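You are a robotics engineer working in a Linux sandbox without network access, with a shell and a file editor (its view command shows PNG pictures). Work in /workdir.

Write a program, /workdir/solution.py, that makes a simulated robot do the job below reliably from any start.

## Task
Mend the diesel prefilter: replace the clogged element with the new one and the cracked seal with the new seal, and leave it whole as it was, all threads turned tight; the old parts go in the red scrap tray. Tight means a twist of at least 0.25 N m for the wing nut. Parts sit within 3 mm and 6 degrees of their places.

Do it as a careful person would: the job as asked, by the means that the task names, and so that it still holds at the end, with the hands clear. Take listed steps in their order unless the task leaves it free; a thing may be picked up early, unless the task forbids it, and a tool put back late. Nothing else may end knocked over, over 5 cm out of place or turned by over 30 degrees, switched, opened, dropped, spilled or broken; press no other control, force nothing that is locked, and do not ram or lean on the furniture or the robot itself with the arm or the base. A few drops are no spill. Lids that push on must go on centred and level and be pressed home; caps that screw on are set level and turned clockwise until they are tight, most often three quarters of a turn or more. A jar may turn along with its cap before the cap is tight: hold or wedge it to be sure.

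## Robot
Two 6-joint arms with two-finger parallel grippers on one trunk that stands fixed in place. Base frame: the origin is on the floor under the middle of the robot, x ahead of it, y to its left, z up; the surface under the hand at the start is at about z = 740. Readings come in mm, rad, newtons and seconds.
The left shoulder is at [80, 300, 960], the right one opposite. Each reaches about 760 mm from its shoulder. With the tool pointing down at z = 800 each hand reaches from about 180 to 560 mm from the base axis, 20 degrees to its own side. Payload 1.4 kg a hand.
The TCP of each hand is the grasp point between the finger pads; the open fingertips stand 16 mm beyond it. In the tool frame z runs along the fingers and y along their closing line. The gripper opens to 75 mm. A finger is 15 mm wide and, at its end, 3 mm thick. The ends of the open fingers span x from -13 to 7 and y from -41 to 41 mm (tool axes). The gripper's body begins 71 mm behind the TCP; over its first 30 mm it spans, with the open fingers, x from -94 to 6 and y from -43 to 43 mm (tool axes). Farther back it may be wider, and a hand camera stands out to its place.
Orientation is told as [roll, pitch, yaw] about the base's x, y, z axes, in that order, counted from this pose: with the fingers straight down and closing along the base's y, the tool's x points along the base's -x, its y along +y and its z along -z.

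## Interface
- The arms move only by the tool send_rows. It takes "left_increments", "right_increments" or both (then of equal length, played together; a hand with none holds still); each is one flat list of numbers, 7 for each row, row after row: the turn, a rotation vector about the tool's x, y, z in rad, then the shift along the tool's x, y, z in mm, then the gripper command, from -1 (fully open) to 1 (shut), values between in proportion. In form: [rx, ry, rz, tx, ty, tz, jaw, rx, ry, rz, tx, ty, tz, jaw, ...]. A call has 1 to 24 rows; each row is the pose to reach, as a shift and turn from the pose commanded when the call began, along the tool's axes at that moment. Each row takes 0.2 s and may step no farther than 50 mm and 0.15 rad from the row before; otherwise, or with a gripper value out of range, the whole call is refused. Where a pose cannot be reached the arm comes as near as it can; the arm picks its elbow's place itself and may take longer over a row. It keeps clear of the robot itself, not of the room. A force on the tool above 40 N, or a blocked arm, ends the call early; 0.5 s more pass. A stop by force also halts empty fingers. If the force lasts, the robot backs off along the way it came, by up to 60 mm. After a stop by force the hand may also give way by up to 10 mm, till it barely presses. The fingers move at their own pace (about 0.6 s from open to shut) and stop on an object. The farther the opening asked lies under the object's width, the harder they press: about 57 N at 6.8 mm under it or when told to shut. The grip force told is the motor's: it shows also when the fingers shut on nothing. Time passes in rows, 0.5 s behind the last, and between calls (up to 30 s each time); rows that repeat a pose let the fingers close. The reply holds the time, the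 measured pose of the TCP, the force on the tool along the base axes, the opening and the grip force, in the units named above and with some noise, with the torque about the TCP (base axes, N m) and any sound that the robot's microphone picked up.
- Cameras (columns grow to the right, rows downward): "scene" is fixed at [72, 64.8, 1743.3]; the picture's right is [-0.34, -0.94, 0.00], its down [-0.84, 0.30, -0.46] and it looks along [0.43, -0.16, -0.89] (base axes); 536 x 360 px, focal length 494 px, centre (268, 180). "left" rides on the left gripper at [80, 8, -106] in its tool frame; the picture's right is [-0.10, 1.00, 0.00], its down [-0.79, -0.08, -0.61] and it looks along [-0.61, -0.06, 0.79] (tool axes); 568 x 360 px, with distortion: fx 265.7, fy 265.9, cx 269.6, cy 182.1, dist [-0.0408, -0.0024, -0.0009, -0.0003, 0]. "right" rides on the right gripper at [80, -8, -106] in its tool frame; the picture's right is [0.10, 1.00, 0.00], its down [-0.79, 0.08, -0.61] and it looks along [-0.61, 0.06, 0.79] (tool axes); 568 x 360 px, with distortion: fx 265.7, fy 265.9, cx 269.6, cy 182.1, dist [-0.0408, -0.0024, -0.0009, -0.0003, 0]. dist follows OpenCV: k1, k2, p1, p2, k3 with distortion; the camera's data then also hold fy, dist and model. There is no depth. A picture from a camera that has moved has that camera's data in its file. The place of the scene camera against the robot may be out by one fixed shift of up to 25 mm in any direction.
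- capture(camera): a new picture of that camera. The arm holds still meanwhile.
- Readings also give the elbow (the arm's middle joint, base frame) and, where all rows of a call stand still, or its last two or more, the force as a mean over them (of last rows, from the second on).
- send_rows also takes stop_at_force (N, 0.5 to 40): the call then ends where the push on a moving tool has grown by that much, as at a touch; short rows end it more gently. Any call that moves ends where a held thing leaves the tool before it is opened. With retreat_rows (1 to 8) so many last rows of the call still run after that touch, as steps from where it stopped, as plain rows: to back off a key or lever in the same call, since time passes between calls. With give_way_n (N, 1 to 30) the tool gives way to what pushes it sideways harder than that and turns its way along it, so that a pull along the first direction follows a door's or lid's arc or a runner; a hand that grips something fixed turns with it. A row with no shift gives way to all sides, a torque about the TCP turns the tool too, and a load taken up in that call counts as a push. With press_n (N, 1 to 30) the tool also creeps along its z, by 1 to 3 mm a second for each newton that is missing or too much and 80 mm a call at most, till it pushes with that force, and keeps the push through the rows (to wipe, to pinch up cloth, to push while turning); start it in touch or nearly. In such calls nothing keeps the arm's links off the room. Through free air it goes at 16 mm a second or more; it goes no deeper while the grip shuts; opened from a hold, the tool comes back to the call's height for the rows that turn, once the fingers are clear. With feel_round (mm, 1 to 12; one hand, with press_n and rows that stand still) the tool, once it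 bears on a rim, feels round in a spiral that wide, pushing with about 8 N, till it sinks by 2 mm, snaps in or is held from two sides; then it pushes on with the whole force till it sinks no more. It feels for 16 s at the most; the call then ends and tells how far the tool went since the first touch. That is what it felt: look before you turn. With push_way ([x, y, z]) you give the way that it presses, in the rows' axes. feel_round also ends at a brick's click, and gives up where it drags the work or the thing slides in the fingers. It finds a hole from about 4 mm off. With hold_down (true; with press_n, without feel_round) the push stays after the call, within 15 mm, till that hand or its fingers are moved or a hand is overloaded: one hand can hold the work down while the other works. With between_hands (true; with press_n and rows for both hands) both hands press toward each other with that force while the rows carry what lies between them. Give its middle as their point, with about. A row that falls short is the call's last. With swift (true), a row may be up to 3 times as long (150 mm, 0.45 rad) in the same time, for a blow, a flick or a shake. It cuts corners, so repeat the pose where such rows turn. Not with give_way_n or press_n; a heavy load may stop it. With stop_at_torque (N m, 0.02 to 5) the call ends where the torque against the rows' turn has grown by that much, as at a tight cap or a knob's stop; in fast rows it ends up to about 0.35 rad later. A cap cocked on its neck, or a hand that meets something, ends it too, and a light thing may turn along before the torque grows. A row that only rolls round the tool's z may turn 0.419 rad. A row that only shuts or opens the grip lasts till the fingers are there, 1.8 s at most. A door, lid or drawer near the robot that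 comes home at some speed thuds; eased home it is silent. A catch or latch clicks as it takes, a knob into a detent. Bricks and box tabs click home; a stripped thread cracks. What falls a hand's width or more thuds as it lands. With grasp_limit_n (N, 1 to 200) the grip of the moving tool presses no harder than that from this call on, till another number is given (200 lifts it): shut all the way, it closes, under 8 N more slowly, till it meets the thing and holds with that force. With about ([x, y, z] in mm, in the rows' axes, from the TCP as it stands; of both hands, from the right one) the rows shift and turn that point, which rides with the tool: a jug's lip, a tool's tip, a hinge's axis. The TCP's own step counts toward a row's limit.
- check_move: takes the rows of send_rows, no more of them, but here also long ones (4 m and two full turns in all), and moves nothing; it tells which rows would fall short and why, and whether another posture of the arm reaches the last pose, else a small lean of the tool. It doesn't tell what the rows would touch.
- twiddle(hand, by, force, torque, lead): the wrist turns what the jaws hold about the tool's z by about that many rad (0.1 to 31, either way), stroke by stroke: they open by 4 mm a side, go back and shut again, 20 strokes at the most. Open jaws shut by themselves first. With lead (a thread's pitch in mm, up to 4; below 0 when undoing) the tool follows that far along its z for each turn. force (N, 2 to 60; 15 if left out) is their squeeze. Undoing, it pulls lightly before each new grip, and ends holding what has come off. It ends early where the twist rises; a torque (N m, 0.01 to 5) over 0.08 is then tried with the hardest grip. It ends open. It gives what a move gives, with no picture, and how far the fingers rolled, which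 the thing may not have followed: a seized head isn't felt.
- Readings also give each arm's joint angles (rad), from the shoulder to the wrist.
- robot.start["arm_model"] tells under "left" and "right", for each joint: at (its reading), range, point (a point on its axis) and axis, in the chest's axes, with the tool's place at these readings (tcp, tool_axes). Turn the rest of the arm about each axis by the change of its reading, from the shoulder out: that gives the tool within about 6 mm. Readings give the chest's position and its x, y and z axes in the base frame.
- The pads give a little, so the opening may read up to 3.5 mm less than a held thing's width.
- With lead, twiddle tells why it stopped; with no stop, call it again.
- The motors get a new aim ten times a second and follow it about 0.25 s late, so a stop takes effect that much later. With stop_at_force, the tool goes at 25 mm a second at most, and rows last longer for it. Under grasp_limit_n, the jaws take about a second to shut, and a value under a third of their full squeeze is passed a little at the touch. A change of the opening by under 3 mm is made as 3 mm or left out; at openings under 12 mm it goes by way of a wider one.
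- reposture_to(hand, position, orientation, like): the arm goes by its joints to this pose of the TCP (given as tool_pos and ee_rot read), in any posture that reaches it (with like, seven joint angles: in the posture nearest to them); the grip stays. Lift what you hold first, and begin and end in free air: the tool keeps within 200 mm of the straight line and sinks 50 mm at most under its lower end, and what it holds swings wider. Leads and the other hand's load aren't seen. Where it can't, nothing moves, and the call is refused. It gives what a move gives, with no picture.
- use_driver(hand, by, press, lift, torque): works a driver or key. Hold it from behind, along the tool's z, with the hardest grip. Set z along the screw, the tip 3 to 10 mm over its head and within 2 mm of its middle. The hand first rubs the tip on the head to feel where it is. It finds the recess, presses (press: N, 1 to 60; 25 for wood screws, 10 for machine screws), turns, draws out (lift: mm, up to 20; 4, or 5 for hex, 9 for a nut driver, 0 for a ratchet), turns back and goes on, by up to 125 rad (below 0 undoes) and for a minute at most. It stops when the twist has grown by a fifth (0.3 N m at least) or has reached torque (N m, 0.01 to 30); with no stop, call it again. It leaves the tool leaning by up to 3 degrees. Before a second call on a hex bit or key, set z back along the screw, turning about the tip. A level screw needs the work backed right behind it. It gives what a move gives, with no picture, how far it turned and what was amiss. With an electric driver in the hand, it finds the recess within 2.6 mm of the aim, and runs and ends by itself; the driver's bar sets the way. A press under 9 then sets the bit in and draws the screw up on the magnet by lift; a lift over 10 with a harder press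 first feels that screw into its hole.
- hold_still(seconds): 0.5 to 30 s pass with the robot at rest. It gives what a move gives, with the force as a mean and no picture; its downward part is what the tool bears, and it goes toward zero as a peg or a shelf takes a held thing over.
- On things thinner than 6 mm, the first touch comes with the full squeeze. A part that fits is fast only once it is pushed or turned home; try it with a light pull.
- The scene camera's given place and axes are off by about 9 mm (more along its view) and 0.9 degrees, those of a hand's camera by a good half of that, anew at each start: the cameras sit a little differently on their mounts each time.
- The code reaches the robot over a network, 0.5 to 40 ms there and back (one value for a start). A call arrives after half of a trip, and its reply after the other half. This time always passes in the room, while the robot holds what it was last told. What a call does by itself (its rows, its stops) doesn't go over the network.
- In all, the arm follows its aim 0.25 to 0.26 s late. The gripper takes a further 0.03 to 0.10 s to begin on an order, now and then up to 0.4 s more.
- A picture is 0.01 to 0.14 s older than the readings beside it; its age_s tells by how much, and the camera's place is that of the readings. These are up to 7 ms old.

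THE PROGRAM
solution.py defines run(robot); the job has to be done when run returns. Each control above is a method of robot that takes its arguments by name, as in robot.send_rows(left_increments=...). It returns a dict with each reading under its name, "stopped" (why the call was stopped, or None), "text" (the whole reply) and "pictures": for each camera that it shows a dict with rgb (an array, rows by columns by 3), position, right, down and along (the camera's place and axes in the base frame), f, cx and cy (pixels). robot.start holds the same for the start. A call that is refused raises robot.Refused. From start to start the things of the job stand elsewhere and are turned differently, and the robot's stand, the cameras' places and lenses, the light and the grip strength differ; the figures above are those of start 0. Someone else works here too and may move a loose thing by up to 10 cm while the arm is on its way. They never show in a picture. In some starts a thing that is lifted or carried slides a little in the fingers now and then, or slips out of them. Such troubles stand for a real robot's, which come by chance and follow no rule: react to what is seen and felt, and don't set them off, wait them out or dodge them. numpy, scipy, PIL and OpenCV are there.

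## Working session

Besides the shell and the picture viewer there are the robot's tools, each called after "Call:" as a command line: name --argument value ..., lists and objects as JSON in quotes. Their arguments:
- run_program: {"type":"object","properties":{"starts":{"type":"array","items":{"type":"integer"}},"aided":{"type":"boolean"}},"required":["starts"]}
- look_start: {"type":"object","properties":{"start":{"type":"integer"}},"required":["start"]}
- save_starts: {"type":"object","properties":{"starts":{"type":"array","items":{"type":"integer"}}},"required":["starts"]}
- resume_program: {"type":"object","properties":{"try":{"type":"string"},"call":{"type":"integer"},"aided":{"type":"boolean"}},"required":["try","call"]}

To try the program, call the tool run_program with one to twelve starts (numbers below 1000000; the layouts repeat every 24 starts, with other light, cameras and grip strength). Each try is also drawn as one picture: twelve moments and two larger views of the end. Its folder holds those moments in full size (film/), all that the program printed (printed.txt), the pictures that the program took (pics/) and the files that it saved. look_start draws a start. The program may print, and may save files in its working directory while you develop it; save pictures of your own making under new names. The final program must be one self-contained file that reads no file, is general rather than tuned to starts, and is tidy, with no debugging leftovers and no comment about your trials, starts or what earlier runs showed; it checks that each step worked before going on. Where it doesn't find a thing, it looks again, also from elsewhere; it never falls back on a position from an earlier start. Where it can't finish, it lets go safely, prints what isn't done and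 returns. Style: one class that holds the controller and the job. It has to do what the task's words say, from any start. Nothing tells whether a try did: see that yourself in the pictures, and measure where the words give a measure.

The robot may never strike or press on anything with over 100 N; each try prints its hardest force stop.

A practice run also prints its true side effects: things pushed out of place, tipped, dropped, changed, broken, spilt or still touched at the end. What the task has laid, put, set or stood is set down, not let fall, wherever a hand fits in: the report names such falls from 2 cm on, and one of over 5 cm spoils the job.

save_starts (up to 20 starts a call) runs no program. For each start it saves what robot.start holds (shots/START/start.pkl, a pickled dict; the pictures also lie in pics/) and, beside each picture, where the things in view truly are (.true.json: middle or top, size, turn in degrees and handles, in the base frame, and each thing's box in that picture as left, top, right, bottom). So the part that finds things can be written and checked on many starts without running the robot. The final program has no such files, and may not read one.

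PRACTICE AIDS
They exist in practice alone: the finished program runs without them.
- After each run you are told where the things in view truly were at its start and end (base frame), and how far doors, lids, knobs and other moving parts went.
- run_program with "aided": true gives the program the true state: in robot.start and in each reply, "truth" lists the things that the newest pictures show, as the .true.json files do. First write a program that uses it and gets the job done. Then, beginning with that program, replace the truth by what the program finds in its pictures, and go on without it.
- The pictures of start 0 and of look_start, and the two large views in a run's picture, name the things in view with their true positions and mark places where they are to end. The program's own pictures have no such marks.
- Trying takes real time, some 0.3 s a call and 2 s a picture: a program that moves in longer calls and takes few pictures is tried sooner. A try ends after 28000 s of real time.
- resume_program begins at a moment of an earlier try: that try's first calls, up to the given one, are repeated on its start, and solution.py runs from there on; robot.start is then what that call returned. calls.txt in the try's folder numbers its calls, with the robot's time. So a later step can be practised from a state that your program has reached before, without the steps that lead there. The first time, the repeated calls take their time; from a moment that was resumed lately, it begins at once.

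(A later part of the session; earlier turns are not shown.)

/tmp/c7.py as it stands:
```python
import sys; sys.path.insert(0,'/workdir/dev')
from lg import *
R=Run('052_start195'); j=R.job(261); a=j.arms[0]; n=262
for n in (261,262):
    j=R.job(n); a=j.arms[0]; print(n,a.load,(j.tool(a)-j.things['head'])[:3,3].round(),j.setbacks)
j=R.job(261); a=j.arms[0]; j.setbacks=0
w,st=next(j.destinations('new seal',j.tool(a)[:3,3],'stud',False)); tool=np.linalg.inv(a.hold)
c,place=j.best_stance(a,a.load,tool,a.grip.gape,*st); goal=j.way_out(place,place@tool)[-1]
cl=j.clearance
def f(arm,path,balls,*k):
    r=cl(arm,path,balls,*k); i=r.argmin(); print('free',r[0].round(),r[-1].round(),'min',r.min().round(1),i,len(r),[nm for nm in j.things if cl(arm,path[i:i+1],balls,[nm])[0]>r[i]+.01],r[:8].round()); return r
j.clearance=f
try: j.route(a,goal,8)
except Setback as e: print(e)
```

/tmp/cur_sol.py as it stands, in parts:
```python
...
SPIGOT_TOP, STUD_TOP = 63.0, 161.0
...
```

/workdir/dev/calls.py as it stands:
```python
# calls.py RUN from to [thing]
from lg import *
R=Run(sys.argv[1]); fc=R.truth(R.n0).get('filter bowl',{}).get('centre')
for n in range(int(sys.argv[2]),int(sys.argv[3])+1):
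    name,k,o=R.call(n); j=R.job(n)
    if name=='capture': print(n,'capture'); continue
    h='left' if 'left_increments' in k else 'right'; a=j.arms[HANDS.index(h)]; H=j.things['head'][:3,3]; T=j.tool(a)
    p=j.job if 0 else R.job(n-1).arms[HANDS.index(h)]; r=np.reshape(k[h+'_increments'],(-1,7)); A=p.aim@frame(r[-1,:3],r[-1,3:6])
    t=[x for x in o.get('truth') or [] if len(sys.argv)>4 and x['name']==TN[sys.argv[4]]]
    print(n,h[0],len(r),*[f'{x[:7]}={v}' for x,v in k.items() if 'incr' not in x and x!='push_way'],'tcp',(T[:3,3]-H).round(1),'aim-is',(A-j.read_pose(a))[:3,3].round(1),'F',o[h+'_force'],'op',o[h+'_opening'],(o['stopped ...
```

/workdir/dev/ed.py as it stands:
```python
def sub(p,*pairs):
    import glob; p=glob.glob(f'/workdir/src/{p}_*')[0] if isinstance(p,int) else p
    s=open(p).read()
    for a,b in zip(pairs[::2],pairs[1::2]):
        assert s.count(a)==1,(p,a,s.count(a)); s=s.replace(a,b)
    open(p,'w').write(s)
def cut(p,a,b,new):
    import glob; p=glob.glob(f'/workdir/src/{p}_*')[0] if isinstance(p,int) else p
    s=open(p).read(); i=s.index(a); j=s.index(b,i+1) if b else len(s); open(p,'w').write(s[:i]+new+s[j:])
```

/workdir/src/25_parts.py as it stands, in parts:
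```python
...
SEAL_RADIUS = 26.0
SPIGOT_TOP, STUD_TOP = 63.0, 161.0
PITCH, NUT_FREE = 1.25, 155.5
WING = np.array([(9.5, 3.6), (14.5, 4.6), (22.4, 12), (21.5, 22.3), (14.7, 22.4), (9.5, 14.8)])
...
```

```bash
cd /workdir/dev && python3 - <<'E'
from ed import *
sub(25,'SPIGOT_TOP, STUD_TOP = 63.0, 161.0\n','SPIGOT_TOP, STUD_TOP, TRAY_FLOOR = 63.0, 161.0, 4.0\n')
E
python3 /tmp/c7.py; cd ..; time dev/dryall 1 2>&1 | tail -30 | cut -c1-200
```

```text
261 new seal [-109. -150.   69.] 2
262 new seal [ -3. -32. 183.] 2
free 36.0 23.0 min -2.9 51 58 ['head'] [36. 34. 32. 30. 27. 25. 23. 20.]
free 36.0 23.0 min -2.5 58 66 ['head'] [36. 37. 38. 41. 45. 50. 54. 56.]
free 36.0 23.0 min 2.0 57 69 ['head'] [36. 37. 38. 41. 45. 50. 54. 56.]
free 36.0 23.0 min -81.3 30 93 [] [36. 37. 38. 41. 44. 49. 54. 56.]
free 36.0 23.0 min -81.6 30 96 [] [36. 37. 38. 41. 44. 49. 54. 56.]
free 36.0 23.0 min 1.5 25 105 [] [36. 37. 38. 41. 45. 49. 54. 56.]
free 36.0 23.0 min -2.4 50 59 ['head'] [36. 34. 31. 29. 27. 24. 22. 19.]
free 36.0 23.0 min 10.1 50 61 ['head'] [36. 34. 31. 29. 27. 25. 23. 21.]
free 36.0 23.0 min -2.4 50 59 ['head'] [36. 34. 31. 29. 27. 24. 22. 19.]
free 36.0 23.0 min 10.1 50 61 ['head'] [36. 34. 31. 29. 27. 25. 23. 21.]
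0 666s 317 bowl:r0/4 coll:r0/3 olde:r0/7 olds:r0/7 news:r6/3 newe:r0/4 coll:r0/2 bowl:r0/2 nut:r0/2
1 674s 317 bowl:r0/5 coll:r0/4 olde:l0/7 olds:r0/6 news:r6/3 newe:r0/4 coll:r0/2 bowl:r0/2 nut:r0/2
2 655s 310 bowl:l0/5 coll:l0/4 olde:l0/6 olds:l6/6 news:l6/2 newe:l0/4 coll:l0/2 bowl:l0/3 nut:l0/3
3 666s 317 bowl:r0/5 coll:r0/4 olde:r0/6 olds:l0/6 news:r6/3 newe:r0/4 coll:r0/2 bowl:r0/2 nut:r0/2
4 643s 311 bowl:r0/4 coll:r0/3 olde:r0/6 olds:r0/6 news:r0/6 newe:r0/3 coll:r0/2 bowl:r0/2 nut:r0/2
5 678s 317 bowl:r0/4 coll:r0/3 olde:r0/7 olds:l6/6 news:r0/4 newe:r0/3 coll:r0/2 bowl:r0/2 nut:r0/2
6 678s 315 bowl:r0/4 coll:r0/4 olde:r0/5 olds:r0/6 news:l6/5 newe:r0/3 coll:r0/2 bowl:r0/2 nut:r0/2
7 652s 310 bowl:r0/4 coll:r0/3 olde:r0/6 olds:r0/6 news:r0/3 newe:r0/4 coll:r0/2 bowl:r0/2 nut:r0/2
8 672s 317 bowl:r0/5 coll:r0/4 olde:l0/8 olds:r0/7 news:r0/5 newe:r0/4 coll:r0/2 bowl:r0/3 nut:r0/3
9 671s 316 bowl:r0/5 coll:r0/4 olde:l4/12 olds:r0/7 news:r0/3 newe:r0/4 coll:r0/2 bowl:r0/3 nut:r1/4
10 662s 313 bowl:r0/4 coll:r0/5 olde:r0/5 olds:r0/6 news:r6/3 newe:r0/4 coll:r0/2 bowl:r0/2 nut:r0/2
11 670s 319 bowl:r0/5 coll:r0/4 olde:r4/11 olds:r0/7 news:r6/2 newe:r0/5 coll:r0/2 bowl:r0/3 nut:r0/2
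12 641s 308 bowl:r0/4 coll:r0/4 olde:r0/6 olds:r0/6 news:r0/2 newe:r0/4 coll:r0/2 bowl:r0/2 nut:r0/2
13 640s 312 bowl:l0/9 coll:l0/5 olde:l0/6 olds:l0/6 news:l0/2 newe:l0/4 coll:l0/2 bowl:l0/3 nut:l0/2
14 662s 313 bowl:l0/7 coll:l0/4 olde:l0/6 olds:l6/6 news:r6/3 newe:l0/5 coll:l0/2 bowl:l0/4 nut:l0/3
15 644s 311 bowl:l0/9 coll:l0/5 olde:l0/6 olds:l0/6 news:l6/2 newe:l0/4 coll:l0/2 bowl:l0/2 nut:l0/4
16 656s 315 bowl:r0/5 coll:r0/4 olde:r0/6 olds:l0/5 news:r0/3 newe:r0/4 coll:r0/2 bowl:r0/2 nut:r1/4
17 661s 314 bowl:l0/5 coll:l0/4 olde:l0/6 olds:l6/6 news:l6/3 newe:r4/10 coll:l0/3 bowl:l0/3 nut:l1/7
18 684s 319 bowl:r0/5 coll:r0/4 olde:r0/6 olds:l0/6 news:r1/6 newe:r0/4 coll:r0/2 bowl:r0/2 nut:r0/3
19 657s 314 bowl:r0/4 coll:r0/4 olde:r0/5 olds:r0/6 news:r0/4 newe:r0/3 coll:r0/2 bowl:r0/2 nut:r0/2
20 649s 310 bowl:l0/6 coll:l0/5 olde:l0/5 olds:l6/6 news:l6/2 newe:l0/5 coll:l0/2 bowl:l0/2 nut:l1/4
21 661s 314 bowl:r0/5 coll:r0/4 olde:l4/12 olds:r0/7 news:r6/2 newe:r0/5 coll:r0/2 bowl:r0/3 nut:r0/3
22 657s 313 bowl:l0/9 coll:l0/5 olde:l0/6 olds:l0/6 news:r8/6 newe:l0/4 coll:l0/2 bowl:l0/2 nut:l1/5
23 683s 319 bowl:r0/4 coll:r0/4 olde:l0/7 olds:r0/6 news:r0/4 newe:r0/4 coll:r0/2 bowl:r0/2 nut:r0/2
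real	4m53.674s
user	9m15.258s
sys	0m6.606s
```

```bash
cd /workdir && dev/mk full.py && cp -r src src_053 && echo ok
```

```text
ok
```

Call:
run_program --starts '[178,192,195,198,199,200,201,202,203,204,205,206]' --aided true

```text
start 178: the program ran to its end; ended at 831 s after 479 calls; force stops 0; side effects: none; picture: runs/053_start178/film.png
truly, at the start (base frame, mm): new seal middle [266.0, -325.0, 755.0], turned -100.0 degrees; new element middle [440.0, -109.0, 770.0], turned -172.0 degrees; element collar middle [350.0, -150.0, 872.0], turned -90.0 degrees; filter bowl middle [350.0, -150.0, 842.0], turned -90.0 degrees; wing nut middle [350.0, -150.0, 899.0], turned -90.0 degrees; clogged element middle [350.0, -150.0, 833.0], turned -90.0 degrees; cracked seal middle [350.0, -150.0, 793.0], turned -90.0 degrees; scrap top [350.0, 120.0, 744.0], turned -90.0 degrees; seal rest middle [266.0, -325.0, 746.0], turned -100.0 degrees; red scrap tray middle [350.0, 120.0, 755.0], turned -90.0 degrees; leaflet middle [624.0, -110.0, 873.0], turned -97.0 degrees
truly, at the end (base frame, mm): new seal middle [350.0, -150.0, 793.0], turned 23.0 degrees; new element middle [350.0, -150.0, 833.0], turned -157.0 degrees; element collar middle [350.0, -149.0, 872.0], turned -90.0 degrees; filter bowl middle [350.0, -149.0, 842.0], turned -93.0 degrees; wing nut middle [350.0, -150.0, 900.0], turned 27.0 degrees; clogged element middle [351.0, 72.0, 774.0], turned 89.0 degrees; cracked seal middle [352.0, 166.0, 747.0], turned -13.0 degrees; scrap top [350.0, 120.0, 744.0], turned -90.0 degrees; seal rest middle [264.0, -325.0, 746.0], turned -98.0 degrees; red scrap tray middle [350.0, 120.0, 755.0], turned -90.0 degrees
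t=831 The filter is mended.

start 192: the program ran to its end; ended at 1041 s after 620 calls; force stops 0; side effects: none; picture: runs/053_start192/film.png
truly, at the start (base frame, mm): new seal middle [472.0, -271.0, 755.0], turned -96.0 degrees; new element middle [381.0, -235.0, 770.0], turned 101.0 degrees; element collar middle [500.0, -150.0, 872.0], turned -90.0 degrees; filter bowl middle [500.0, -150.0, 842.0], turned -90.0 degrees; wing nut middle [500.0, -150.0, 899.0], turned -90.0 degrees; clogged element middle [500.0, -150.0, 833.0], turned -90.0 degrees; cracked seal middle [500.0, -150.0, 793.0], turned -90.0 degrees; scrap top [500.0, 120.0, 744.0], turned -90.0 degrees; seal rest middle [472.0, -271.0, 746.0], turned -96.0 degrees; red scrap tray middle [500.0, 120.0, 755.0], turned -90.0 degrees; leaflet middle [735.0, -116.0, 873.0], turned -79.0 degrees
truly, at the end (base frame, mm): new seal middle [500.0, -150.0, 793.0], turned -83.0 degrees; new element middle [500.0, -150.0, 833.0], turned -49.0 degrees; element collar middle [501.0, -150.0, 872.0], turned -91.0 degrees; filter bowl middle [500.0, -149.0, 842.0], turned -92.0 degrees; wing nut middle [500.0, -150.0, 900.0], turned -177.0 degrees; clogged element middle [487.0, 139.0, 774.0], turned 58.0 degrees; cracked seal middle [521.0, 73.0, 747.0], turned -64.0 degrees; scrap top [500.0, 120.0, 744.0], turned -90.0 degrees; seal rest middle [472.0, -271.0, 746.0], turned -96.0 degrees
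t=1041 Setback: the old seal has slipped out of the fingers | Setback: the old seal is nowhere to be seen | Setback: something is in the hand's way | Setback: the fingers did not get hold of the old seal | The filter is mended.

start 195: the program ran to its end; ended at 916 s after 523 calls; force stops 0; side effects: none; picture: runs/053_start195/film.png
truly, at the start (base frame, mm): new seal middle [270.0, -262.0, 755.0], turned -112.0 degrees; new element middle [286.0, -176.0, 770.0], turned 70.0 degrees; element collar middle [400.0, -100.0, 872.0], turned -90.0 degrees; filter bowl middle [400.0, -100.0, 842.0], turned -90.0 degrees; wing nut middle [400.0, -100.0, 899.0], turned -90.0 degrees; clogged element middle [400.0, -100.0, 833.0], turned -90.0 degrees; cracked seal middle [400.0, -100.0, 793.0], turned -90.0 degrees; scrap top [400.0, 170.0, 744.0], turned -90.0 degrees; red scrap tray middle [400.0, 170.0, 755.0], turned -90.0 degrees; seal rest middle [270.0, -262.0, 746.0], turned -112.0 degrees; leaflet middle [652.0, -167.0, 873.0], turned -74.0 degrees
truly, at the end (base frame, mm): new seal middle [400.0, -100.0, 793.0], turned -157.0 degrees; new element middle [400.0, -100.0, 833.0], turned -96.0 degrees; element collar middle [400.0, -100.0, 872.0], turned 125.0 degrees; filter bowl middle [400.0, -100.0, 842.0], turned -99.0 degrees; wing nut middle [400.0, -100.0, 900.0], turned 34.0 degrees; clogged element middle [383.0, 127.0, 774.0], turned -70.0 degrees; cracked seal middle [398.0, 200.0, 747.0], turned -55.0 degrees; scrap top [400.0, 170.0, 744.0], turned -90.0 degrees; seal rest middle [270.0, -263.0, 746.0], turned -112.0 degrees; red scrap tray middle [400.0, 170.0, 755.0], turned -90.0 degrees
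t=916 Setback: the old seal has slipped out of the fingers | The filter is mended.

start 198: the program ran to its end; ended at 855 s after 479 calls; force stops 0; side effects: none; picture: runs/053_start198/film.png
truly, at the start (base frame, mm): new seal middle [303.0, -242.0, 755.0], turned -121.0 degrees; new element middle [426.0, -324.0, 770.0], turned 15.0 degrees; element collar middle [400.0, -150.0, 872.0], turned -90.0 degrees; filter bowl middle [400.0, -150.0, 842.0], turned -90.0 degrees; wing nut middle [400.0, -150.0, 899.0], turned -90.0 degrees; clogged element middle [400.0, -150.0, 833.0], turned -90.0 degrees; cracked seal middle [400.0, -150.0, 793.0], turned -90.0 degrees; scrap top [400.0, 120.0, 744.0], turned -90.0 degrees; seal rest middle [303.0, -242.0, 746.0], turned -121.0 degrees; red scrap tray middle [400.0, 120.0, 755.0], turned -90.0 degrees; leaflet middle [677.0, -70.0, 873.0], turned -93.0 degrees
truly, at the end (base frame, mm): new seal middle [400.0, -150.0, 793.0], turned -79.0 degrees; new element middle [401.0, -150.0, 833.0], turned 59.0 degrees; element collar middle [400.0, -150.0, 872.0], turned -95.0 degrees; filter bowl middle [400.0, -150.0, 842.0], turned 101.0 degrees; wing nut middle [400.0, -150.0, 900.0], turned -152.0 degrees; clogged element middle [404.0, 72.0, 774.0], turned -75.0 degrees; cracked seal middle [416.0, 169.0, 747.0], turned -34.0 degrees; scrap top [400.0, 120.0, 744.0], turned -90.0 degrees; seal rest middle [305.0, -245.0, 746.0], turned -124.0 degrees; red scrap tray middle [400.0, 120.0, 755.0], turned -90.0 degrees
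t=855 The filter is mended.

start 199: the program ran to its end; ended at 887 s after 513 calls; force stops 0; side effects: none; picture: runs/053_start199/film.png
truly, at the start (base frame, mm): new seal middle [263.0, -232.0, 755.0], turned -75.0 degrees; new element middle [537.0, -311.0, 770.0], turned 70.0 degrees; element collar middle [450.0, -150.0, 872.0], turned -90.0 degrees; filter bowl middle [450.0, -150.0, 842.0], turned -90.0 degrees; wing nut middle [450.0, -150.0, 899.0], turned -90.0 degrees; clogged element middle [450.0, -150.0, 833.0], turned -90.0 degrees; cracked seal middle [450.0, -150.0, 793.0], turned -90.0 degrees; scrap top [450.0, 120.0, 744.0], turned -90.0 degrees; seal rest middle [263.0, -232.0, 746.0], turned -75.0 degrees; red scrap tray middle [450.0, 120.0, 755.0], turned -90.0 degrees; leaflet middle [721.0, -115.0, 873.0], turned -91.0 degrees
truly, at the end (base frame, mm): new seal middle [450.0, -150.0, 793.0], turned -168.0 degrees; new element middle [451.0, -150.0, 833.0], turned 81.0 degrees; element collar middle [450.0, -150.0, 872.0], turned -88.0 degrees; filter bowl middle [451.0, -150.0, 842.0], turned -87.0 degrees; wing nut middle [450.0, -150.0, 900.0], turned 176.0 degrees; clogged element middle [437.0, 71.0, 774.0], turned 152.0 degrees; cracked seal middle [451.0, 171.0, 747.0], turned -61.0 degrees; scrap top [450.0, 120.0, 744.0], turned -90.0 degrees; seal rest middle [260.0, -232.0, 746.0], turned -77.0 degrees; red scrap tray middle [450.0, 120.0, 755.0], turned -90.0 degrees
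t=887 The filter is mended.

start 200: the program ran to its end; ended at 852 s after 487 calls; force stops 0; side effects: none; picture: runs/053_start200/film.png
truly, at the start (base frame, mm): new seal middle [288.0, -197.0, 755.0], turned -93.0 degrees; new element middle [544.0, -343.0, 770.0], turned -120.0 degrees; element collar middle [450.0, -50.0, 872.0], turned -90.0 degrees; filter bowl middle [450.0, -50.0, 842.0], turned -90.0 degrees; wing nut middle [450.0, -50.0, 899.0], turned -90.0 degrees; clogged element middle [450.0, -50.0, 833.0], turned -90.0 degrees; cracked seal middle [450.0, -50.0, 793.0], turned -90.0 degrees; scrap top [450.0, 220.0, 744.0], turned -90.0 degrees; red scrap tray middle [450.0, 220.0, 755.0], turned -90.0 degrees; seal rest middle [288.0, -197.0, 746.0], turned -93.0 degrees; leaflet middle [744.0, 29.0, 873.0], turned -100.0 degrees
truly, at the end (base frame, mm): new seal middle [450.0, -50.0, 793.0], turned 146.0 degrees; new element middle [450.0, -50.0, 833.0], turned 132.0 degrees; filter bowl middle [450.0, -50.0, 842.0], turned 102.0 degrees; wing nut middle [450.0, -50.0, 900.0], turned -154.0 degrees; clogged element middle [453.0, 264.0, 774.0], turned -4.0 degrees; cracked seal middle [449.0, 195.0, 747.0], turned -27.0 degrees; scrap top [450.0, 220.0, 744.0], turned -90.0 degrees; seal rest middle [288.0, -196.0, 746.0], turned -93.0 degrees; red scrap tray middle [450.0, 220.0, 755.0], turned -90.0 degrees
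t=852 The filter is mended.

start 201: the program ran to its end; ended at 875 s after 511 calls; force stops 0; side effects: none; picture: runs/053_start201/film.png
truly, at the start (base frame, mm): new seal middle [272.0, -164.0, 755.0], turned -69.0 degrees; new element middle [321.0, -71.0, 770.0], turned 42.0 degrees; element collar middle [450.0, -50.0, 872.0], turned -90.0 degrees; filter bowl middle [450.0, -50.0, 842.0], turned -90.0 degrees; wing nut middle [450.0, -50.0, 899.0], turned -90.0 degrees; clogged element middle [450.0, -50.0, 833.0], turned -90.0 degrees; cracked seal middle [450.0, -50.0, 793.0], turned -90.0 degrees; scrap top [450.0, 220.0, 744.0], turned -90.0 degrees; red scrap tray middle [450.0, 220.0, 755.0], turned -90.0 degrees; seal rest middle [272.0, -164.0, 746.0], turned -69.0 degrees; leaflet middle [698.0, 33.0, 873.0], turned -105.0 degrees
truly, at the end (base frame, mm): new seal middle [450.0, -50.0, 793.0], turned -175.0 degrees; new element middle [450.0, -50.0, 833.0], turned 57.0 degrees; element collar middle [450.0, -50.0, 872.0], turned 74.0 degrees; filter bowl middle [451.0, -50.0, 842.0], turned -91.0 degrees; wing nut middle [450.0, -50.0, 900.0], turned -146.0 degrees; clogged element middle [456.0, 265.0, 774.0], turned -1.0 degrees; cracked seal middle [445.0, 193.0, 747.0], turned -43.0 degrees; scrap top [450.0, 220.0, 744.0], turned -90.0 degrees; red scrap tray middle [450.0, 220.0, 755.0], turned -90.0 degrees; seal rest middle [272.0, -164.0, 746.0], turned -70.0 degrees
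t=875 The filter is mended.

start 202: the program ran to its end; ended at 892 s after 514 calls; force stops 0; side effects: none; picture: runs/053_start202/film.png
truly, at the start (base frame, mm): new seal middle [266.0, -325.0, 755.0], turned -100.0 degrees; new element middle [440.0, -109.0, 770.0], turned -172.0 degrees; element collar middle [350.0, -150.0, 872.0], turned -90.0 degrees; filter bowl middle [350.0, -150.0, 842.0], turned -90.0 degrees; wing nut middle [350.0, -150.0, 899.0], turned -90.0 degrees; clogged element middle [350.0, -150.0, 833.0], turned -90.0 degrees; cracked seal middle [350.0, -150.0, 793.0], turned -90.0 degrees; scrap top [350.0, 120.0, 744.0], turned -90.0 degrees; seal rest middle [266.0, -325.0, 746.0], turned -100.0 degrees; red scrap tray middle [350.0, 120.0, 755.0], turned -90.0 degrees; leaflet middle [624.0, -110.0, 873.0], turned -97.0 degrees
truly, at the end (base frame, mm): new seal middle [350.0, -150.0, 793.0], turned -70.0 degrees; new element middle [350.0, -151.0, 833.0], turned -156.0 degrees; element collar middle [350.0, -151.0, 872.0], turned -41.0 degrees; filter bowl middle [350.0, -150.0, 842.0], turned -90.0 degrees; wing nut middle [350.0, -150.0, 900.0], turned -152.0 degrees; clogged element middle [351.0, 75.0, 774.0], turned 90.0 degrees; cracked seal middle [367.0, 170.0, 747.0], turned -26.0 degrees; scrap top [350.0, 120.0, 744.0], turned -90.0 degrees; seal rest middle [265.0, -325.0, 746.0], turned -100.0 degrees; red scrap tray middle [350.0, 120.0, 755.0], turned -90.0 degrees
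t=892 Setback: the collar or something near it has moved | The filter is mended.

start 203: the program ran to its end; ended at 878 s after 522 calls; force stops 0; side effects: none; picture: runs/053_start203/film.png
truly, at the start (base frame, mm): new seal middle [490.0, -374.0, 755.0], turned -72.0 degrees; new element middle [406.0, -264.0, 770.0], turned -155.0 degrees; filter bowl middle [500.0, -150.0, 842.0], turned -90.0 degrees; wing nut middle [500.0, -150.0, 899.0], turned -90.0 degrees; clogged element middle [500.0, -150.0, 833.0], turned -90.0 degrees; cracked seal middle [500.0, -150.0, 793.0], turned -90.0 degrees; scrap top [500.0, 120.0, 744.0], turned -90.0 degrees; seal rest middle [490.0, -374.0, 746.0], turned -72.0 degrees; red scrap tray middle [500.0, 120.0, 755.0], turned -90.0 degrees; leaflet middle [708.0, -65.0, 873.0], turned -99.0 degrees
truly, at the end (base frame, mm): new seal middle [500.0, -150.0, 793.0], turned -75.0 degrees; new element middle [500.0, -150.0, 833.0], turned 52.0 degrees; element collar middle [499.0, -150.0, 872.0], turned -95.0 degrees; filter bowl middle [500.0, -151.0, 842.0], turned -93.0 degrees; wing nut middle [500.0, -150.0, 900.0], turned 55.0 degrees; clogged element middle [490.0, 77.0, 774.0], turned -63.0 degrees; cracked seal middle [522.0, 166.0, 747.0], turned -51.0 degrees; scrap top [500.0, 120.0, 744.0], turned -90.0 degrees; seal rest middle [490.0, -374.0, 746.0], turned -72.0 degrees
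t=878 The filter is mended.

start 204: the program ran to its end; ended at 920 s after 543 calls; force stops 0; side effects: none; picture: runs/053_start204/film.png
truly, at the start (base frame, mm): new seal middle [456.0, -384.0, 755.0], turned -124.0 degrees; new element middle [504.0, -156.0, 770.0], turned -99.0 degrees; element collar middle [400.0, -150.0, 872.0], turned -90.0 degrees; filter bowl middle [400.0, -150.0, 842.0], turned -90.0 degrees; wing nut middle [400.0, -150.0, 899.0], turned -90.0 degrees; clogged element middle [400.0, -150.0, 833.0], turned -90.0 degrees; cracked seal middle [400.0, -150.0, 793.0], turned -90.0 degrees; scrap top [400.0, 120.0, 744.0], turned -90.0 degrees; seal rest middle [456.0, -384.0, 746.0], turned -124.0 degrees; red scrap tray middle [400.0, 120.0, 755.0], turned -90.0 degrees; leaflet middle [683.0, -221.0, 873.0], turned -90.0 degrees
truly, at the end (base frame, mm): new seal middle [400.0, -150.0, 793.0], turned -74.0 degrees; new element middle [400.0, -150.0, 833.0], turned 111.0 degrees; element collar middle [400.0, -150.0, 872.0], turned -91.0 degrees; filter bowl middle [400.0, -150.0, 842.0], turned -91.0 degrees; wing nut middle [400.0, -150.0, 900.0], turned 59.0 degrees; clogged element middle [404.0, 75.0, 774.0], turned 74.0 degrees; cracked seal middle [400.0, 167.0, 747.0], turned -10.0 degrees; scrap top [400.0, 120.0, 744.0], turned -90.0 degrees; seal rest middle [456.0, -383.0, 746.0], turned -123.0 degrees; red scrap tray middle [400.0, 120.0, 755.0], turned -90.0 degrees
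t=920 Setback: the nut does not go over the stud | The filter is mended.

start 205: the program ran to its end; ended at 846 s after 483 calls; force stops 0; side effects: none; picture: runs/053_start205/film.png
truly, at the start (base frame, mm): new seal middle [286.0, -172.0, 755.0], turned -57.0 degrees; new element middle [225.0, -47.0, 770.0], turned -166.0 degrees; filter bowl middle [400.0, 50.0, 842.0], turned -90.0 degrees; wing nut middle [400.0, 50.0, 899.0], turned -90.0 degrees; clogged element middle [400.0, 50.0, 833.0], turned -90.0 degrees; cracked seal middle [400.0, 50.0, 793.0], turned -90.0 degrees; scrap top [400.0, 320.0, 744.0], turned -90.0 degrees; red scrap tray middle [400.0, 320.0, 755.0], turned -90.0 degrees; seal rest middle [286.0, -172.0, 746.0], turned -57.0 degrees; leaflet middle [597.0, 75.0, 873.0], turned -84.0 degrees
truly, at the end (base frame, mm): new seal middle [400.0, 50.0, 793.0], turned -25.0 degrees; new element middle [400.0, 50.0, 833.0], turned -121.0 degrees; filter bowl middle [400.0, 51.0, 842.0], turned -92.0 degrees; wing nut middle [400.0, 50.0, 900.0], turned 180.0 degrees; clogged element middle [399.0, 273.0, 774.0], turned 102.0 degrees; cracked seal middle [400.0, 347.0, 747.0], turned -103.0 degrees; scrap top [400.0, 320.0, 744.0], turned -90.0 degrees; red scrap tray middle [400.0, 320.0, 755.0], turned -90.0 degrees; seal rest middle [285.0, -173.0, 746.0], turned -56.0 degrees
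t=846 The filter is mended.

start 206: the program ran to its end; ended at 942 s after 533 calls; force stops 0; side effects: none; picture: runs/053_start206/film.png
truly, at the start (base frame, mm): new seal middle [273.0, -70.0, 755.0], turned -122.0 degrees; new element middle [521.0, 61.0, 770.0], turned -180.0 degrees; element collar middle [450.0, 50.0, 872.0], turned -90.0 degrees; filter bowl middle [450.0, 50.0, 842.0], turned -90.0 degrees; wing nut middle [450.0, 50.0, 899.0], turned -90.0 degrees; clogged element middle [450.0, 50.0, 833.0], turned -90.0 degrees; cracked seal middle [450.0, 50.0, 793.0], turned -90.0 degrees; scrap top [450.0, 320.0, 744.0], turned -90.0 degrees; red scrap tray middle [450.0, 320.0, 755.0], turned -90.0 degrees; seal rest middle [273.0, -70.0, 746.0], turned -122.0 degrees; leaflet middle [720.0, 34.0, 873.0], turned -109.0 degrees
truly, at the end (base frame, mm): new seal middle [450.0, 50.0, 793.0], turned 116.0 degrees; new element middle [450.0, 50.0, 833.0], turned -179.0 degrees; element collar middle [450.0, 49.0, 872.0], turned -89.0 degrees; filter bowl middle [450.0, 49.0, 842.0], turned -89.0 degrees; wing nut middle [450.0, 50.0, 900.0], turned 5.0 degrees; clogged element middle [450.0, 366.0, 774.0], turned 165.0 degrees; cracked seal middle [448.0, 294.0, 747.0], turned 20.0 degrees; scrap top [450.0, 320.0, 744.0], turned -90.0 degrees; red scrap tray middle [450.0, 320.0, 755.0], turned -90.0 degrees; seal rest middle [274.0, -71.0, 746.0], turned -122.0 degrees
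t=942 Setback: the new seal has slipped out of the fingers | The filter is mended.
```

```bash
cd /workdir; dev/tb 053 0 170 10; grep -n "STEP transfer old seal" -A48 runs/053_start192/trace.txt | cut -c1-170
```

```text
## 053_start178
264 t431 settle FAILED [0.92 0.02 1.71]
## 053_start192
226 t388 !! stopped in row 6 (left hand): the held thing left the tool; the commanded pose i @ pick/pick/glide
Setback: the old seal has slipped out of the fingers
Setback: the old seal is nowhere to be seen
Setback: something is in the hand's way
Setback: the fingers did not get hold of the old seal
366 t586 settle FAILED [-0.68  0.71  0.25]
447 t713 settle FAILED [1.33 1.01 0.58]
479 t756 settle FAILED [-0.57 -0.79 -1.09]
487 t762 settle FAILED [-0.98 -0.09  1.65]
## 053_start195
232 t389 !! stopped in row 5 (left hand): the held thing left the tool; the commanded pose i @ pick/pick/glide
Setback: the old seal has slipped out of the fingers
248 t416 settle FAILED [-1.68  0.33  1.39]
347 t570 settle FAILED [-0.82 -0.2  -1.41]
407 t653 settle FAILED [-0.63 -0.04  0.34]
## 053_start198
## 053_start199
278 t457 settle FAILED [-0.69  0.13  2.16]
283 t461 settle FAILED [1.16 1.01 2.28]
423 t662 settle FAILED [ 0.22 -0.9   0.34]
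## 053_start200
418 t654 settle FAILED [-0.45 -0.62  0.57]
## 053_start201
81 t124 settle FAILED [-0.36 -0.68  0.65]
461 t750 settle FAILED [0.15 0.75 0.51]
## 053_start202
284 t462 settle FAILED [-0.57 -1.05 -0.42]
Setback: the collar or something near it has moved
## 053_start203
389 t605 settle FAILED [-0.84 -1.16 -1.07]
## 053_start204
258 t436 settle FAILED [0.79 0.03 0.44]
406 t657 settle FAILED [-0.97  0.54  0.94]
Setback: the nut does not go over the stud
456 t695 settle FAILED [ 0.42  0.55 -1.23]
## 053_start205
227 t375 settle FAILED [ 1.33 -0.11  3.53]
343 t550 settle FAILED [-0.41 -0.64  0.45]
## 053_start206
278 t464 !! stopped in row 24 (right hand): the held thing left the tool; the commanded pose heard: thud @ bring_over/travel/follow_route
Setback: the new seal has slipped out of the fingers
384 t639 settle FAILED [-0.8   0.95 -2.65]
51:211 t358 == STEP transfer old seal tray
52-214 t364 measure tray True [0.90 0.83 52] at [  3.  268.8  16.9] lean 1 err [ 3.  -1.2  1.9] tilt 0
53-217 t369 onstud old seal True [0.87 0.63 47] at [-0.2 -0.  63.4] lean 3 err [-0.2 -0.   1.4] tilt 5
54-217 t369 PICK old seal left grip 0 cost 8.2
55-226 t388 !! stopped in row 6 (left hand): the held thing left the tool; the commanded pose i @ pick/pick/glide
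56-Setback: the old seal has slipped out of the fingers
57-229 t394 measure tray True [0.83 0.77 41] at [  3.8 272.8  16.7] lean 2 err [3.8 2.8 1.7] tilt 0
58-229 t394 spot old element True at [-11.  288.7  34.3] lean 2 err [ 2.  -0.3  0.3] tilt 0
59-232 t398 onstud old seal False [0.11 0.77 30] at [ 0.  0. 53.] lean 0 err [-2.   9.  -6.5] tilt 38
60-232 t398 spot old seal False 
61-235 t402 spot old seal False 
62-239 t410 spot old seal False 
63-242 t413 spot old seal False 
64-246 t420 spot old seal False 
65-249 t426 spot old seal False 
66-252 t430 spot old seal False 
67-255 t435 spot old seal False 
68-258 t438 spot old seal False 
69-261 t443 spot old seal False 
70-265 t452 spot old seal False 
71-268 t456 spot old seal False 
72-271 t462 spot old seal False 
73-274 t467 spot old seal False 
74-277 t470 spot old seal False 
75-Setback: the old seal is nowhere to be seen
76-280 t475 measure tray True [0.80 0.88 49] at [  2.3 269.1  17. ] lean 2 err [ 2.3 -0.9  2. ] tilt 0
77-283 t480 onstud old seal True [0.61 0.75 39] at [ 1.8 -9.9 60.8] lean 38 err [-0.2 -0.9  1.3] tilt 38
78-283 t480 PICK old seal right grip 2 cost 14.6
79-286 t484 head right False shift 0.0
80-Setback: something is in the hand's way
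81-294 t494 measure tray True [0.62 0.94 47] at [ -0.5 267.3  17.9] lean 1 err [-0.5 -2.7  2.9] tilt 0
82-297 t499 onstud old seal True [0.74 0.65 44] at [  1.7 -11.6  61.7] lean 39 err [-0.3 -2.6  2.2] tilt 38
83-297 t499 PICK old seal right grip 0 cost 16.7
84-300 t502 head right False shift 0.0
85-Setback: the fingers did not get hold of the old seal
86-313 t517 measure tray True [0.84 0.82 46] at [  1.2 266.5  18.2] lean 2 err [ 1.2 -3.5  3.2] tilt 0
87-316 t521 onstud old seal True [0.66 0.81 44] at [  1.2 -10.3  60.9] lean 39 err [-0.8 -0.3  1.9] tilt 39
88-316 t521 PICK old seal right grip 2 cost 16.7
89-319 t526 head right False shift 0.0
90-324 t533 picked 6.9
91-327 t539 load old seal [0.73 0.76 38] change 4.0 5 open 6.9 at [ 20.7 216.   59.8] lean 20 err [-1.3 -1.   3.3] tilt 19
92-330 t543 load old seal [0.67 0.80 40] change 0.9 1 open 6.9 at [ 19.8 216.7  59.7] lean 18 err [-2.2 -2.3  3.2] tilt 17
93-332 t545 let go old seal off [ 1.1  1.2 10. ] F [-4.6 -3.2  0.8]
94-339 t554 measure tray True [0.86 0.69 42] at [  4.5 269.2  17.5] lean 3 err [ 4.5 -0.8  2.5] tilt 0
95-342 t556 measure old seal True [0.92 0.80 57] at [ 21.2 223.5   8.7] lean 0 err [0.2 0.5 1.7] tilt 0
96-342 t556 == STEP fit_new_seal
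97-345 t562 measure new seal True [1.00 1.00 96] at [ -26.7 -121.7   15.4] lean 0 err [ 1.3 -0.7  0.4] tilt 0
98-345 t562 PICK new seal right grip 6 cost 2.5
99-348 t567 measure new seal True [0.93 0.88 77] at [ -27.5 -122.5   14.9] lean 0 err [ 0.5 -1.5 -0.1] tilt 0
```

```bash
cd /workdir && grep -n "STEP screw_on" -A30 runs/053_start204/trace.txt | cut -c1-170; grep -B6 -A12 "^Setback" runs/053_start195/trace.txt | cut -c1-170;  grep -B6 -A14 "^Setback" runs/053_start206/trace.txt | cut -c1-170
```

```text
90:372 t620 == STEP screw_on
91-375 t624 measure nut True [0.81 0.84 56] at [ -26.8 -187.1   12.4] lean 0 err [ 0.2 -0.1  0.9] tilt 0 yawerr 0
92-375 t624 PICK nut right grip 0 cost 1.7
93-378 t628 measure nut True [0.86 0.92 57] at [ -28.7 -186.9   13. ] lean 0 err [-1.7  0.1  1.5] tilt 0 yawerr 0
94-383 t634 picked 45.0
95-387 t643 load nut [0.28 0.75 48] change 0.7 1 open 45.0 at [  0.6  -1.6 185.2] lean 1 err [-0.4 -0.6  1.2] tilt 1 yawerr -1
96-391 t646 load nut [0.19 0.88 53] change 3.7 1 open 45.0 at [  1.   -0.8 171.1] lean 0 err [ 1.  -0.8  4.1] tilt 0 yawerr 0
97-394 t648 load nut [0.13 0.93 56] change 0.2 0 open 45.0 at [  0.6  -0.9 172.4] lean 0 err [ 0.6 -0.9  5.4] tilt 0 yawerr 0
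98-399 t652 load nut [0.18 0.90 54] change 0.3 0 open 45.0 at [  1.   -0.9 171.7] lean 1 err [ 1.  -0.9  4.7] tilt 0 yawerr 0
99-402 t654 load nut [0.19 0.83 50] change 0.2 1 open 45.0 at [ -0.8   0.1 182.5] lean 1 err [ 0.2 -0.9  5. ] tilt 0 yawerr 0
100-406 t657 settle FAILED [-0.97  0.54  0.94]
101-409 t659 load nut [0.19 0.88 53] change 0.2 1 open 45.0 at [ -0.8   1.5 176.4] lean 2 err [ 1.2 -1.5  4.9] tilt 0 yawerr -0
102-412 t661 load nut [0.22 0.87 52] change 0.5 0 open 45.0 at [  0.2  -2.6 181.2] lean 0 err [ 0.2 -0.6  2.2] tilt 1 yawerr 0
103-417 t665 load nut [0.34 0.83 55] change 3.4 5 open 45.0 at [  3.6  -2.6 176.4] lean 5 err [ 0.6 -0.6  4.9] tilt 5 yawerr 0
104-420 t667 load nut [0.24 0.82 54] change 1.3 0 open 45.0 at [ -1.1   3.3 182.3] lean 0 err [-0.1 -0.7  3.3] tilt 1 yawerr -0
105-424 t670 load nut [0.25 0.76 48] change 0.6 0 open 45.0 at [ -0.3   1.5 174.9] lean 2 err [ 0.7 -1.5  2.9] tilt 1 yawerr -0
106-427 t672 load nut [0.26 0.81 52] change 0.7 2 open 45.0 at [  2.6  -3.9 177.9] lean 2 err [-0.4  0.1  1.4] tilt 0 yawerr -0
107-432 t676 load nut [0.61 0.68 48] change 4.1 11 open 45.0 at [  5.6  -3.9 175.5] lean 10 err [0.6 0.1 4. ] tilt 6 yawerr -3
108-Setback: the nut does not go over the stud
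109-436 t680 load nut [0.57 0.62 45] change 0.2 1 open 45.0 at [  0.3  -1.3 185.2] lean 1 err [-0.7 -0.3  1.7] tilt 4 yawerr -3
110-441 t684 load nut [0.59 0.67 49] change 1.5 3 open 45.0 at [  2.7  -0.  174.4] lean 2 err [-0.3 -0.   2.4] tilt 3 yawerr -2
111-444 t686 load nut [0.63 0.74 54] change 4.1 2 open 45.0 at [  0.4   1.3 184.7] lean 3 err [-0.6  0.3  5.7] tilt 5 yawerr -0
112-449 t690 load nut [0.65 0.78 57] change 0.4 0 open 45.0 at [  1.4  -0.5 177.2] lean 2 err [0.4 0.5 5.2] tilt 5 yawerr -1
113-452 t692 load nut [0.71 0.78 57] change 0.8 0 open 45.0 at [  1.1   0.1 182.2] lean 1 err [0.1 0.1 2.2] tilt 5 yawerr 0
114-456 t695 settle FAILED [ 0.42  0.55 -1.23]
115-459 t697 load nut [0.58 0.82 60] change 0.9 1 open 45.0 at [  0.    0.3 170.4] lean 1 err [0.  0.3 3.4] tilt 0 yawerr -0
116-459 t697 let go nut off [0.3 0.2 3.4] F [ 0.5 -0.2  3.4]
117-466 t708 onstud nut True [0.83 0.91 60] at [  0.3  -0.2 167.4] lean 0 err [ 0.3 -0.2  0.4] tilt 0 yawerr -1
118-469 t712 onstud nut True [0.71 0.91 62] at [ -0.1  -0.  167.9] lean 0 err [-0.1 -0.   0.9] tilt 0 yawerr 0
119-486 t777 onstud nut True [0.84 0.84 57] at [  0.2   0.6 164.7] lean 0 err [0.2 0.6 0.2] tilt 0 yawerr -0
120-504 t842 onstud nut True [0.80 0.86 59] at [ -0.1   0.3 161.9] lean 0 err [-0.1  0.3  0.4] tilt 0 yawerr 0
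216 t361 == STEP transfer old seal tray
220 t370 measure tray True [0.72 0.94 49] at [ -4.9 272.9  16.4] lean 1 err [-4.9  2.9  1.4] tilt 0
223 t374 head left True shift 1.7
223 t374 onstud old seal True [0.80 0.70 42] at [ 0.3 -0.3 62.5] lean 6 err [ 0.3 -0.3  0.5] tilt 6
223 t374 PICK old seal left grip 0 cost 6.9
232 t389 !! stopped in row 5 (left hand): the held thing left the tool; the commanded pose i @ pick/pick/glide
Setback: the old seal has slipped out of the fingers
235 t395 measure tray True [0.85 0.79 50] at [ -2.2 271.7  16.8] lean 1 err [-2.2  1.7  1.8] tilt 0
238 t399 onstud old seal True [0.40 0.76 31] at [ 4.3 -8.4 59.4] lean 33 err [ 0.3 -0.4 -0.1] tilt 34
238 t399 PICK old seal right grip 2 cost 19.1
242 t410 head right False shift 0.0
248 t416 settle FAILED [-1.68  0.33  1.39]
250 t420 picked 7.8
253 t426 load old seal [0.65 0.86 43] change 2.6 1 open 7.8 at [  0.3 294.1  61.6] lean 18 err [ 1.3 -1.9  0.6] tilt 17
257 t430 let go old seal off [0.1 2.6 9.2] F [-2.6 -2.   1.8]
266 t446 measure tray True [0.54 0.98 52] at [ -3.3 272.   17.3] lean 0 err [-3.3  2.   2.3] tilt 0
269 t449 measure old seal True [0.96 0.72 56] at [ -3.  301.3   6.6] lean 0 err [-1.   1.3 -0.4] tilt 0
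269 t449 == STEP fit_new_seal
272 t455 measure new seal True [0.99 1.00 96] at [-129.8 -166.2   14.6] lean 0 err [ 0.2 -4.2 -0.4] tilt 0
263 t438 let go new seal off [-1.9  0.6  5.1] F [-1.5 -1.3  1.8]
269 t445 measure new seal True [1.00 1.00 96] at [-218.1  -41.4    2.6] lean 0 err [-1.1 -0.4 -0.4] tilt 0
269 t445 PICK new seal right grip 5 cost 8.5
272 t452 measure new seal True [0.83 1.00 80] at [-219.1  -42.6    3.3] lean 0 err [-2.1 -1.6  0.3] tilt 0
277 t458 picked 6.5
278 t464 !! stopped in row 24 (right hand): the held thing left the tool; the commanded pose heard: thud @ bring_over/travel/follow_route
Setback: the new seal has slipped out of the fingers
281 t468 spot new seal False 
284 t471 spot new seal True at [-92.5 -69.7   2.2] lean 0
287 t474 measure new seal True [1.00 0.98 94] at [-91.4 -69.3   3. ] lean 0
287 t474 PICK new seal left grip 5 cost 10.4
292 t489 measure new seal True [0.76 0.97 75] at [-94.4 -69.6   1.9] lean 0
298 t496 picked 6.5
302 t506 load new seal [0.65 0.97 56] change 3.8 5 open 4.3 at [  0.4   1.7 177.3] lean 5 err [0.4 0.7 1.3] tilt 171
306 t510 load new seal [0.54 0.84 37] change 0.2 1 open 4.3 at [-0.8  0.3 75. ] lean 1 err [0.2 0.3 2.5] tilt 176
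309 t513 let go new seal off [-0.1 -0.6  0. ] F [ 2.5  0.  -0.2]
315 t521 onstud new seal True [0.90 0.97 72] at [-0.3 -0.7 64.9] lean 4 err [-0.3  0.3  1.4] tilt 176
329 t549 onstud new seal True [0.58 1.00 33] at [ 0.2  0.3 54.5] lean 2 err [0.2 0.3 1.5] tilt 180
342 t575 onstud new seal True [0.71 1.00 44] at [ 0.2  0.1 54.5] lean 3 err [0.2 0.1 1.5] tilt 180
342 t575 == STEP transfer new element stud
345 t580 measure new element True [0.54 0.89 82] at [71.7 10.8 29.9] lean 1 err [ 0.7 -0.2 -0.1] tilt 0
```

```bash
cd /workdir && for d in runs/05[123]_*; do awk -v d=${d##*/} '/PICK new seal/{s=s" |"$6" g"$8} /picked/&&p{s=s" p"$4} {if($3=="PICK")p=($5=="seal"&&$4=="new")} /load new seal/{match($0,/open [0-9.]+/); o=substr($0,RSTART+5,RLENGTH-5); match($0,/tilt [0-9]+/); s=s" "o"/"substr($0,RSTART+5,RLENGTH-5)} /new seal has slipped/{s=s" SLIP"} END{print d,s}' $d/trace.txt; done; cd dev; python3 calls.py 053_start206 273 279 "new seal"; python3 calls.py 053_start206 293 302 "new seal"
```

```text
051_start176  |left g2 p7.8 7.5/4 7.5/0
051_start177 
051_start178 
051_start179  |right g4 p7.9 7.9/0 7.9/0
051_start180  |right g0 p8.1 8.1/1 8.1/1
051_start181  |left g0 p7.8 7.8/1 7.8/0
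051_start182  |right g4 p6.1 6.1/41 6.1/9 |right g3 p4.2 4.2/1 4.2/2
051_start183  |left g4 p7.6 7.6/13 7.6/9 |left g3 p6.6 6.6/8 |left g3 p6.5 6.5/9 |left g3 p6.8 6.7/1 6.7/1
051_start184  |right g0 p8.1 8.1/2 8.1/1
051_start185  |right g5 p8.9 8.9/3 8.9/0
051_start186  |right g0 p8.2 8.2/5 8.2/0
051_start187  |right g0 p8.0 8.0/6 8.0/0 8.0/0
052_start177  |right g5 p8.0 8.0/4 8.0/0
052_start178 
052_start188  |left g5 p8.0 8.0/4 8.0/0
052_start189  |right g5 p8.1 8.1/1 8.1/1
052_start190  |right g1 p8.8 8.8/4 8.8/0
052_start191  |right g0 p7.8 7.8/1 7.8/0
052_start192  |right g5 p7.8 7.8/3 7.8/0
052_start193  |right g5 p8.2 8.2/2 8.2/1
052_start194  |left g5 p8.1 8.1/10 8.1/1 8.1/1
052_start195  |right g5 p8.1 8.1/6 8.1/1
052_start196  |right g5 p8.0 8.0/0 8.0/1
052_start197  |right g5 p8.1 8.1/7 8.1/1 8.1/0
053_start178  |right g0 p8.0 8.0/6 8.0/0 8.0/0
053_start192  |right g6 p7.8 7.8/1 7.8/0
053_start195  |right g6 p7.8 7.8/5 7.8/1
053_start198  |left g6 p8.0 8.0/6 8.0/0 8.0/0
053_start199  |right g6 p7.9 7.9/11 7.9/0 7.9/0
053_start200  |right g6 p7.6 7.6/5 7.6/1
053_start201  |right g6 p8.0 8.0/9 8.0/1 8.0/0
053_start202  |right g6 p5.4 5.4/41 5.4/8 |right g5 p6.1 6.1/1 6.1/1
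053_start203  |right g6 p7.8 7.8/2 7.8/0
053_start204  |right g0 p7.8 7.8/3 7.8/0
053_start205  |left g0 p8.2 8.2/1 8.2/1
053_start206  |right g6 p7.8 7.8/15 6.2/18 6.2/9 |right g5 p6.5 SLIP |left g5 p6.5 4.3/171 4.3/176
273 r 3 tcp [-205.7  -19.3   30.9] aim-is [ 0.8 -1.5 -2.8] F [0.4, -0.5, 1.9] op 19.5  | [-217.  -41.    3.] t0
274 r 1 tcp [-203.8  -18.9   30. ] aim-is [ 0.4  0.4 -1.1] F [-4.3, -2.1, 1.0] op 19.5  | [-217.  -41.    3.] t0
275 r 3 tcp [-203.7  -18.9   18. ] aim-is [ 0.5  0.2 -6.4] F [-1.7, -3.1, 2.6] op 19.5  | [-217.  -41.    3.] t0
276 r 2 grasp_l=25 tcp [-205.1  -19.1   18.5] aim-is [ 1.9  0.3 -7.1] F [-2.0, -0.9, 4.6] op 6.5  | [-215.  -42.    3.] t0
277 r 4 tcp [-204.2  -19.4   62.1] aim-is [0.5 1.4 3.2] F [0.3, 0.1, -3.2] op 6.5  | [-214.  -41.   46.] t0
278 r 24 tcp [-109.4  -66.   173. ] aim-is [ 2.3  0.  -1.4] F [0.1, 0.4, 0.8] op 0.0 stopped in row 24 (right hand): the held thing lef
279 r 12 tcp [ -39.2 -159.3  224.8] aim-is [ 1.3 -2.2  1.9] F [4.8, 3.4, 1.0] op 75.0 
293 l 3 tcp [-85.2 -88.1  27.2] aim-is [-1.4 -3.3 -0.8] F [-0.9, 2.5, 1.6] op 19.5 
294 l 1 tcp [-83.5 -95.4  31.7] aim-is [-1.5 -0.7  1. ] F [2.0, -5.4, -2.2] op 19.5 
295 l 1 tcp [-85.4 -92.9  31.5] aim-is [-0.6  0.7 -0.1] F [-1.4, 3.1, 0.2] op 19.5 
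296 l 3 tcp [-85.1 -91.8  16.1] aim-is [-0.5  1.2 -7.4] F [-0.7, -0.2, 3.5] op 19.5 
297 l 2 grasp_l=25 tcp [-84.7 -91.   17.1] aim-is [-0.9  0.3 -8.3] F [-0.6, -0.6, 2.3] op 6.5  | [-94. -70.   3.] t180
298 l 4 tcp [-84.7 -91.4  60.3] aim-is [-0.1 -1.4  5.7] F [-0.9, 0.2, -1.6] op 6.5  | [-93. -71.  46.] t180
299 l 24 tcp [-88.3   2.9 173. ] aim-is [0.6 0.5 0.9] F [-4.6, 2.7, -1.6] op 4.3  | [-95. -24. 158.] t148
300 l 16 tcp [-22.3  13.6 193.4] aim-is [ 0.4  0.4 -2.2] F [-2.3, 0.4, 0.8] op 4.3  | [  0.   1. 176.] t171
301 l 1 tcp [-22.7  13.7 193.5] aim-is [ 0.8  0.4 -2.5] F [-0.6, 0.6, 1.2] op 4.3  | [  0.   1. 176.] t171
302 capture
```

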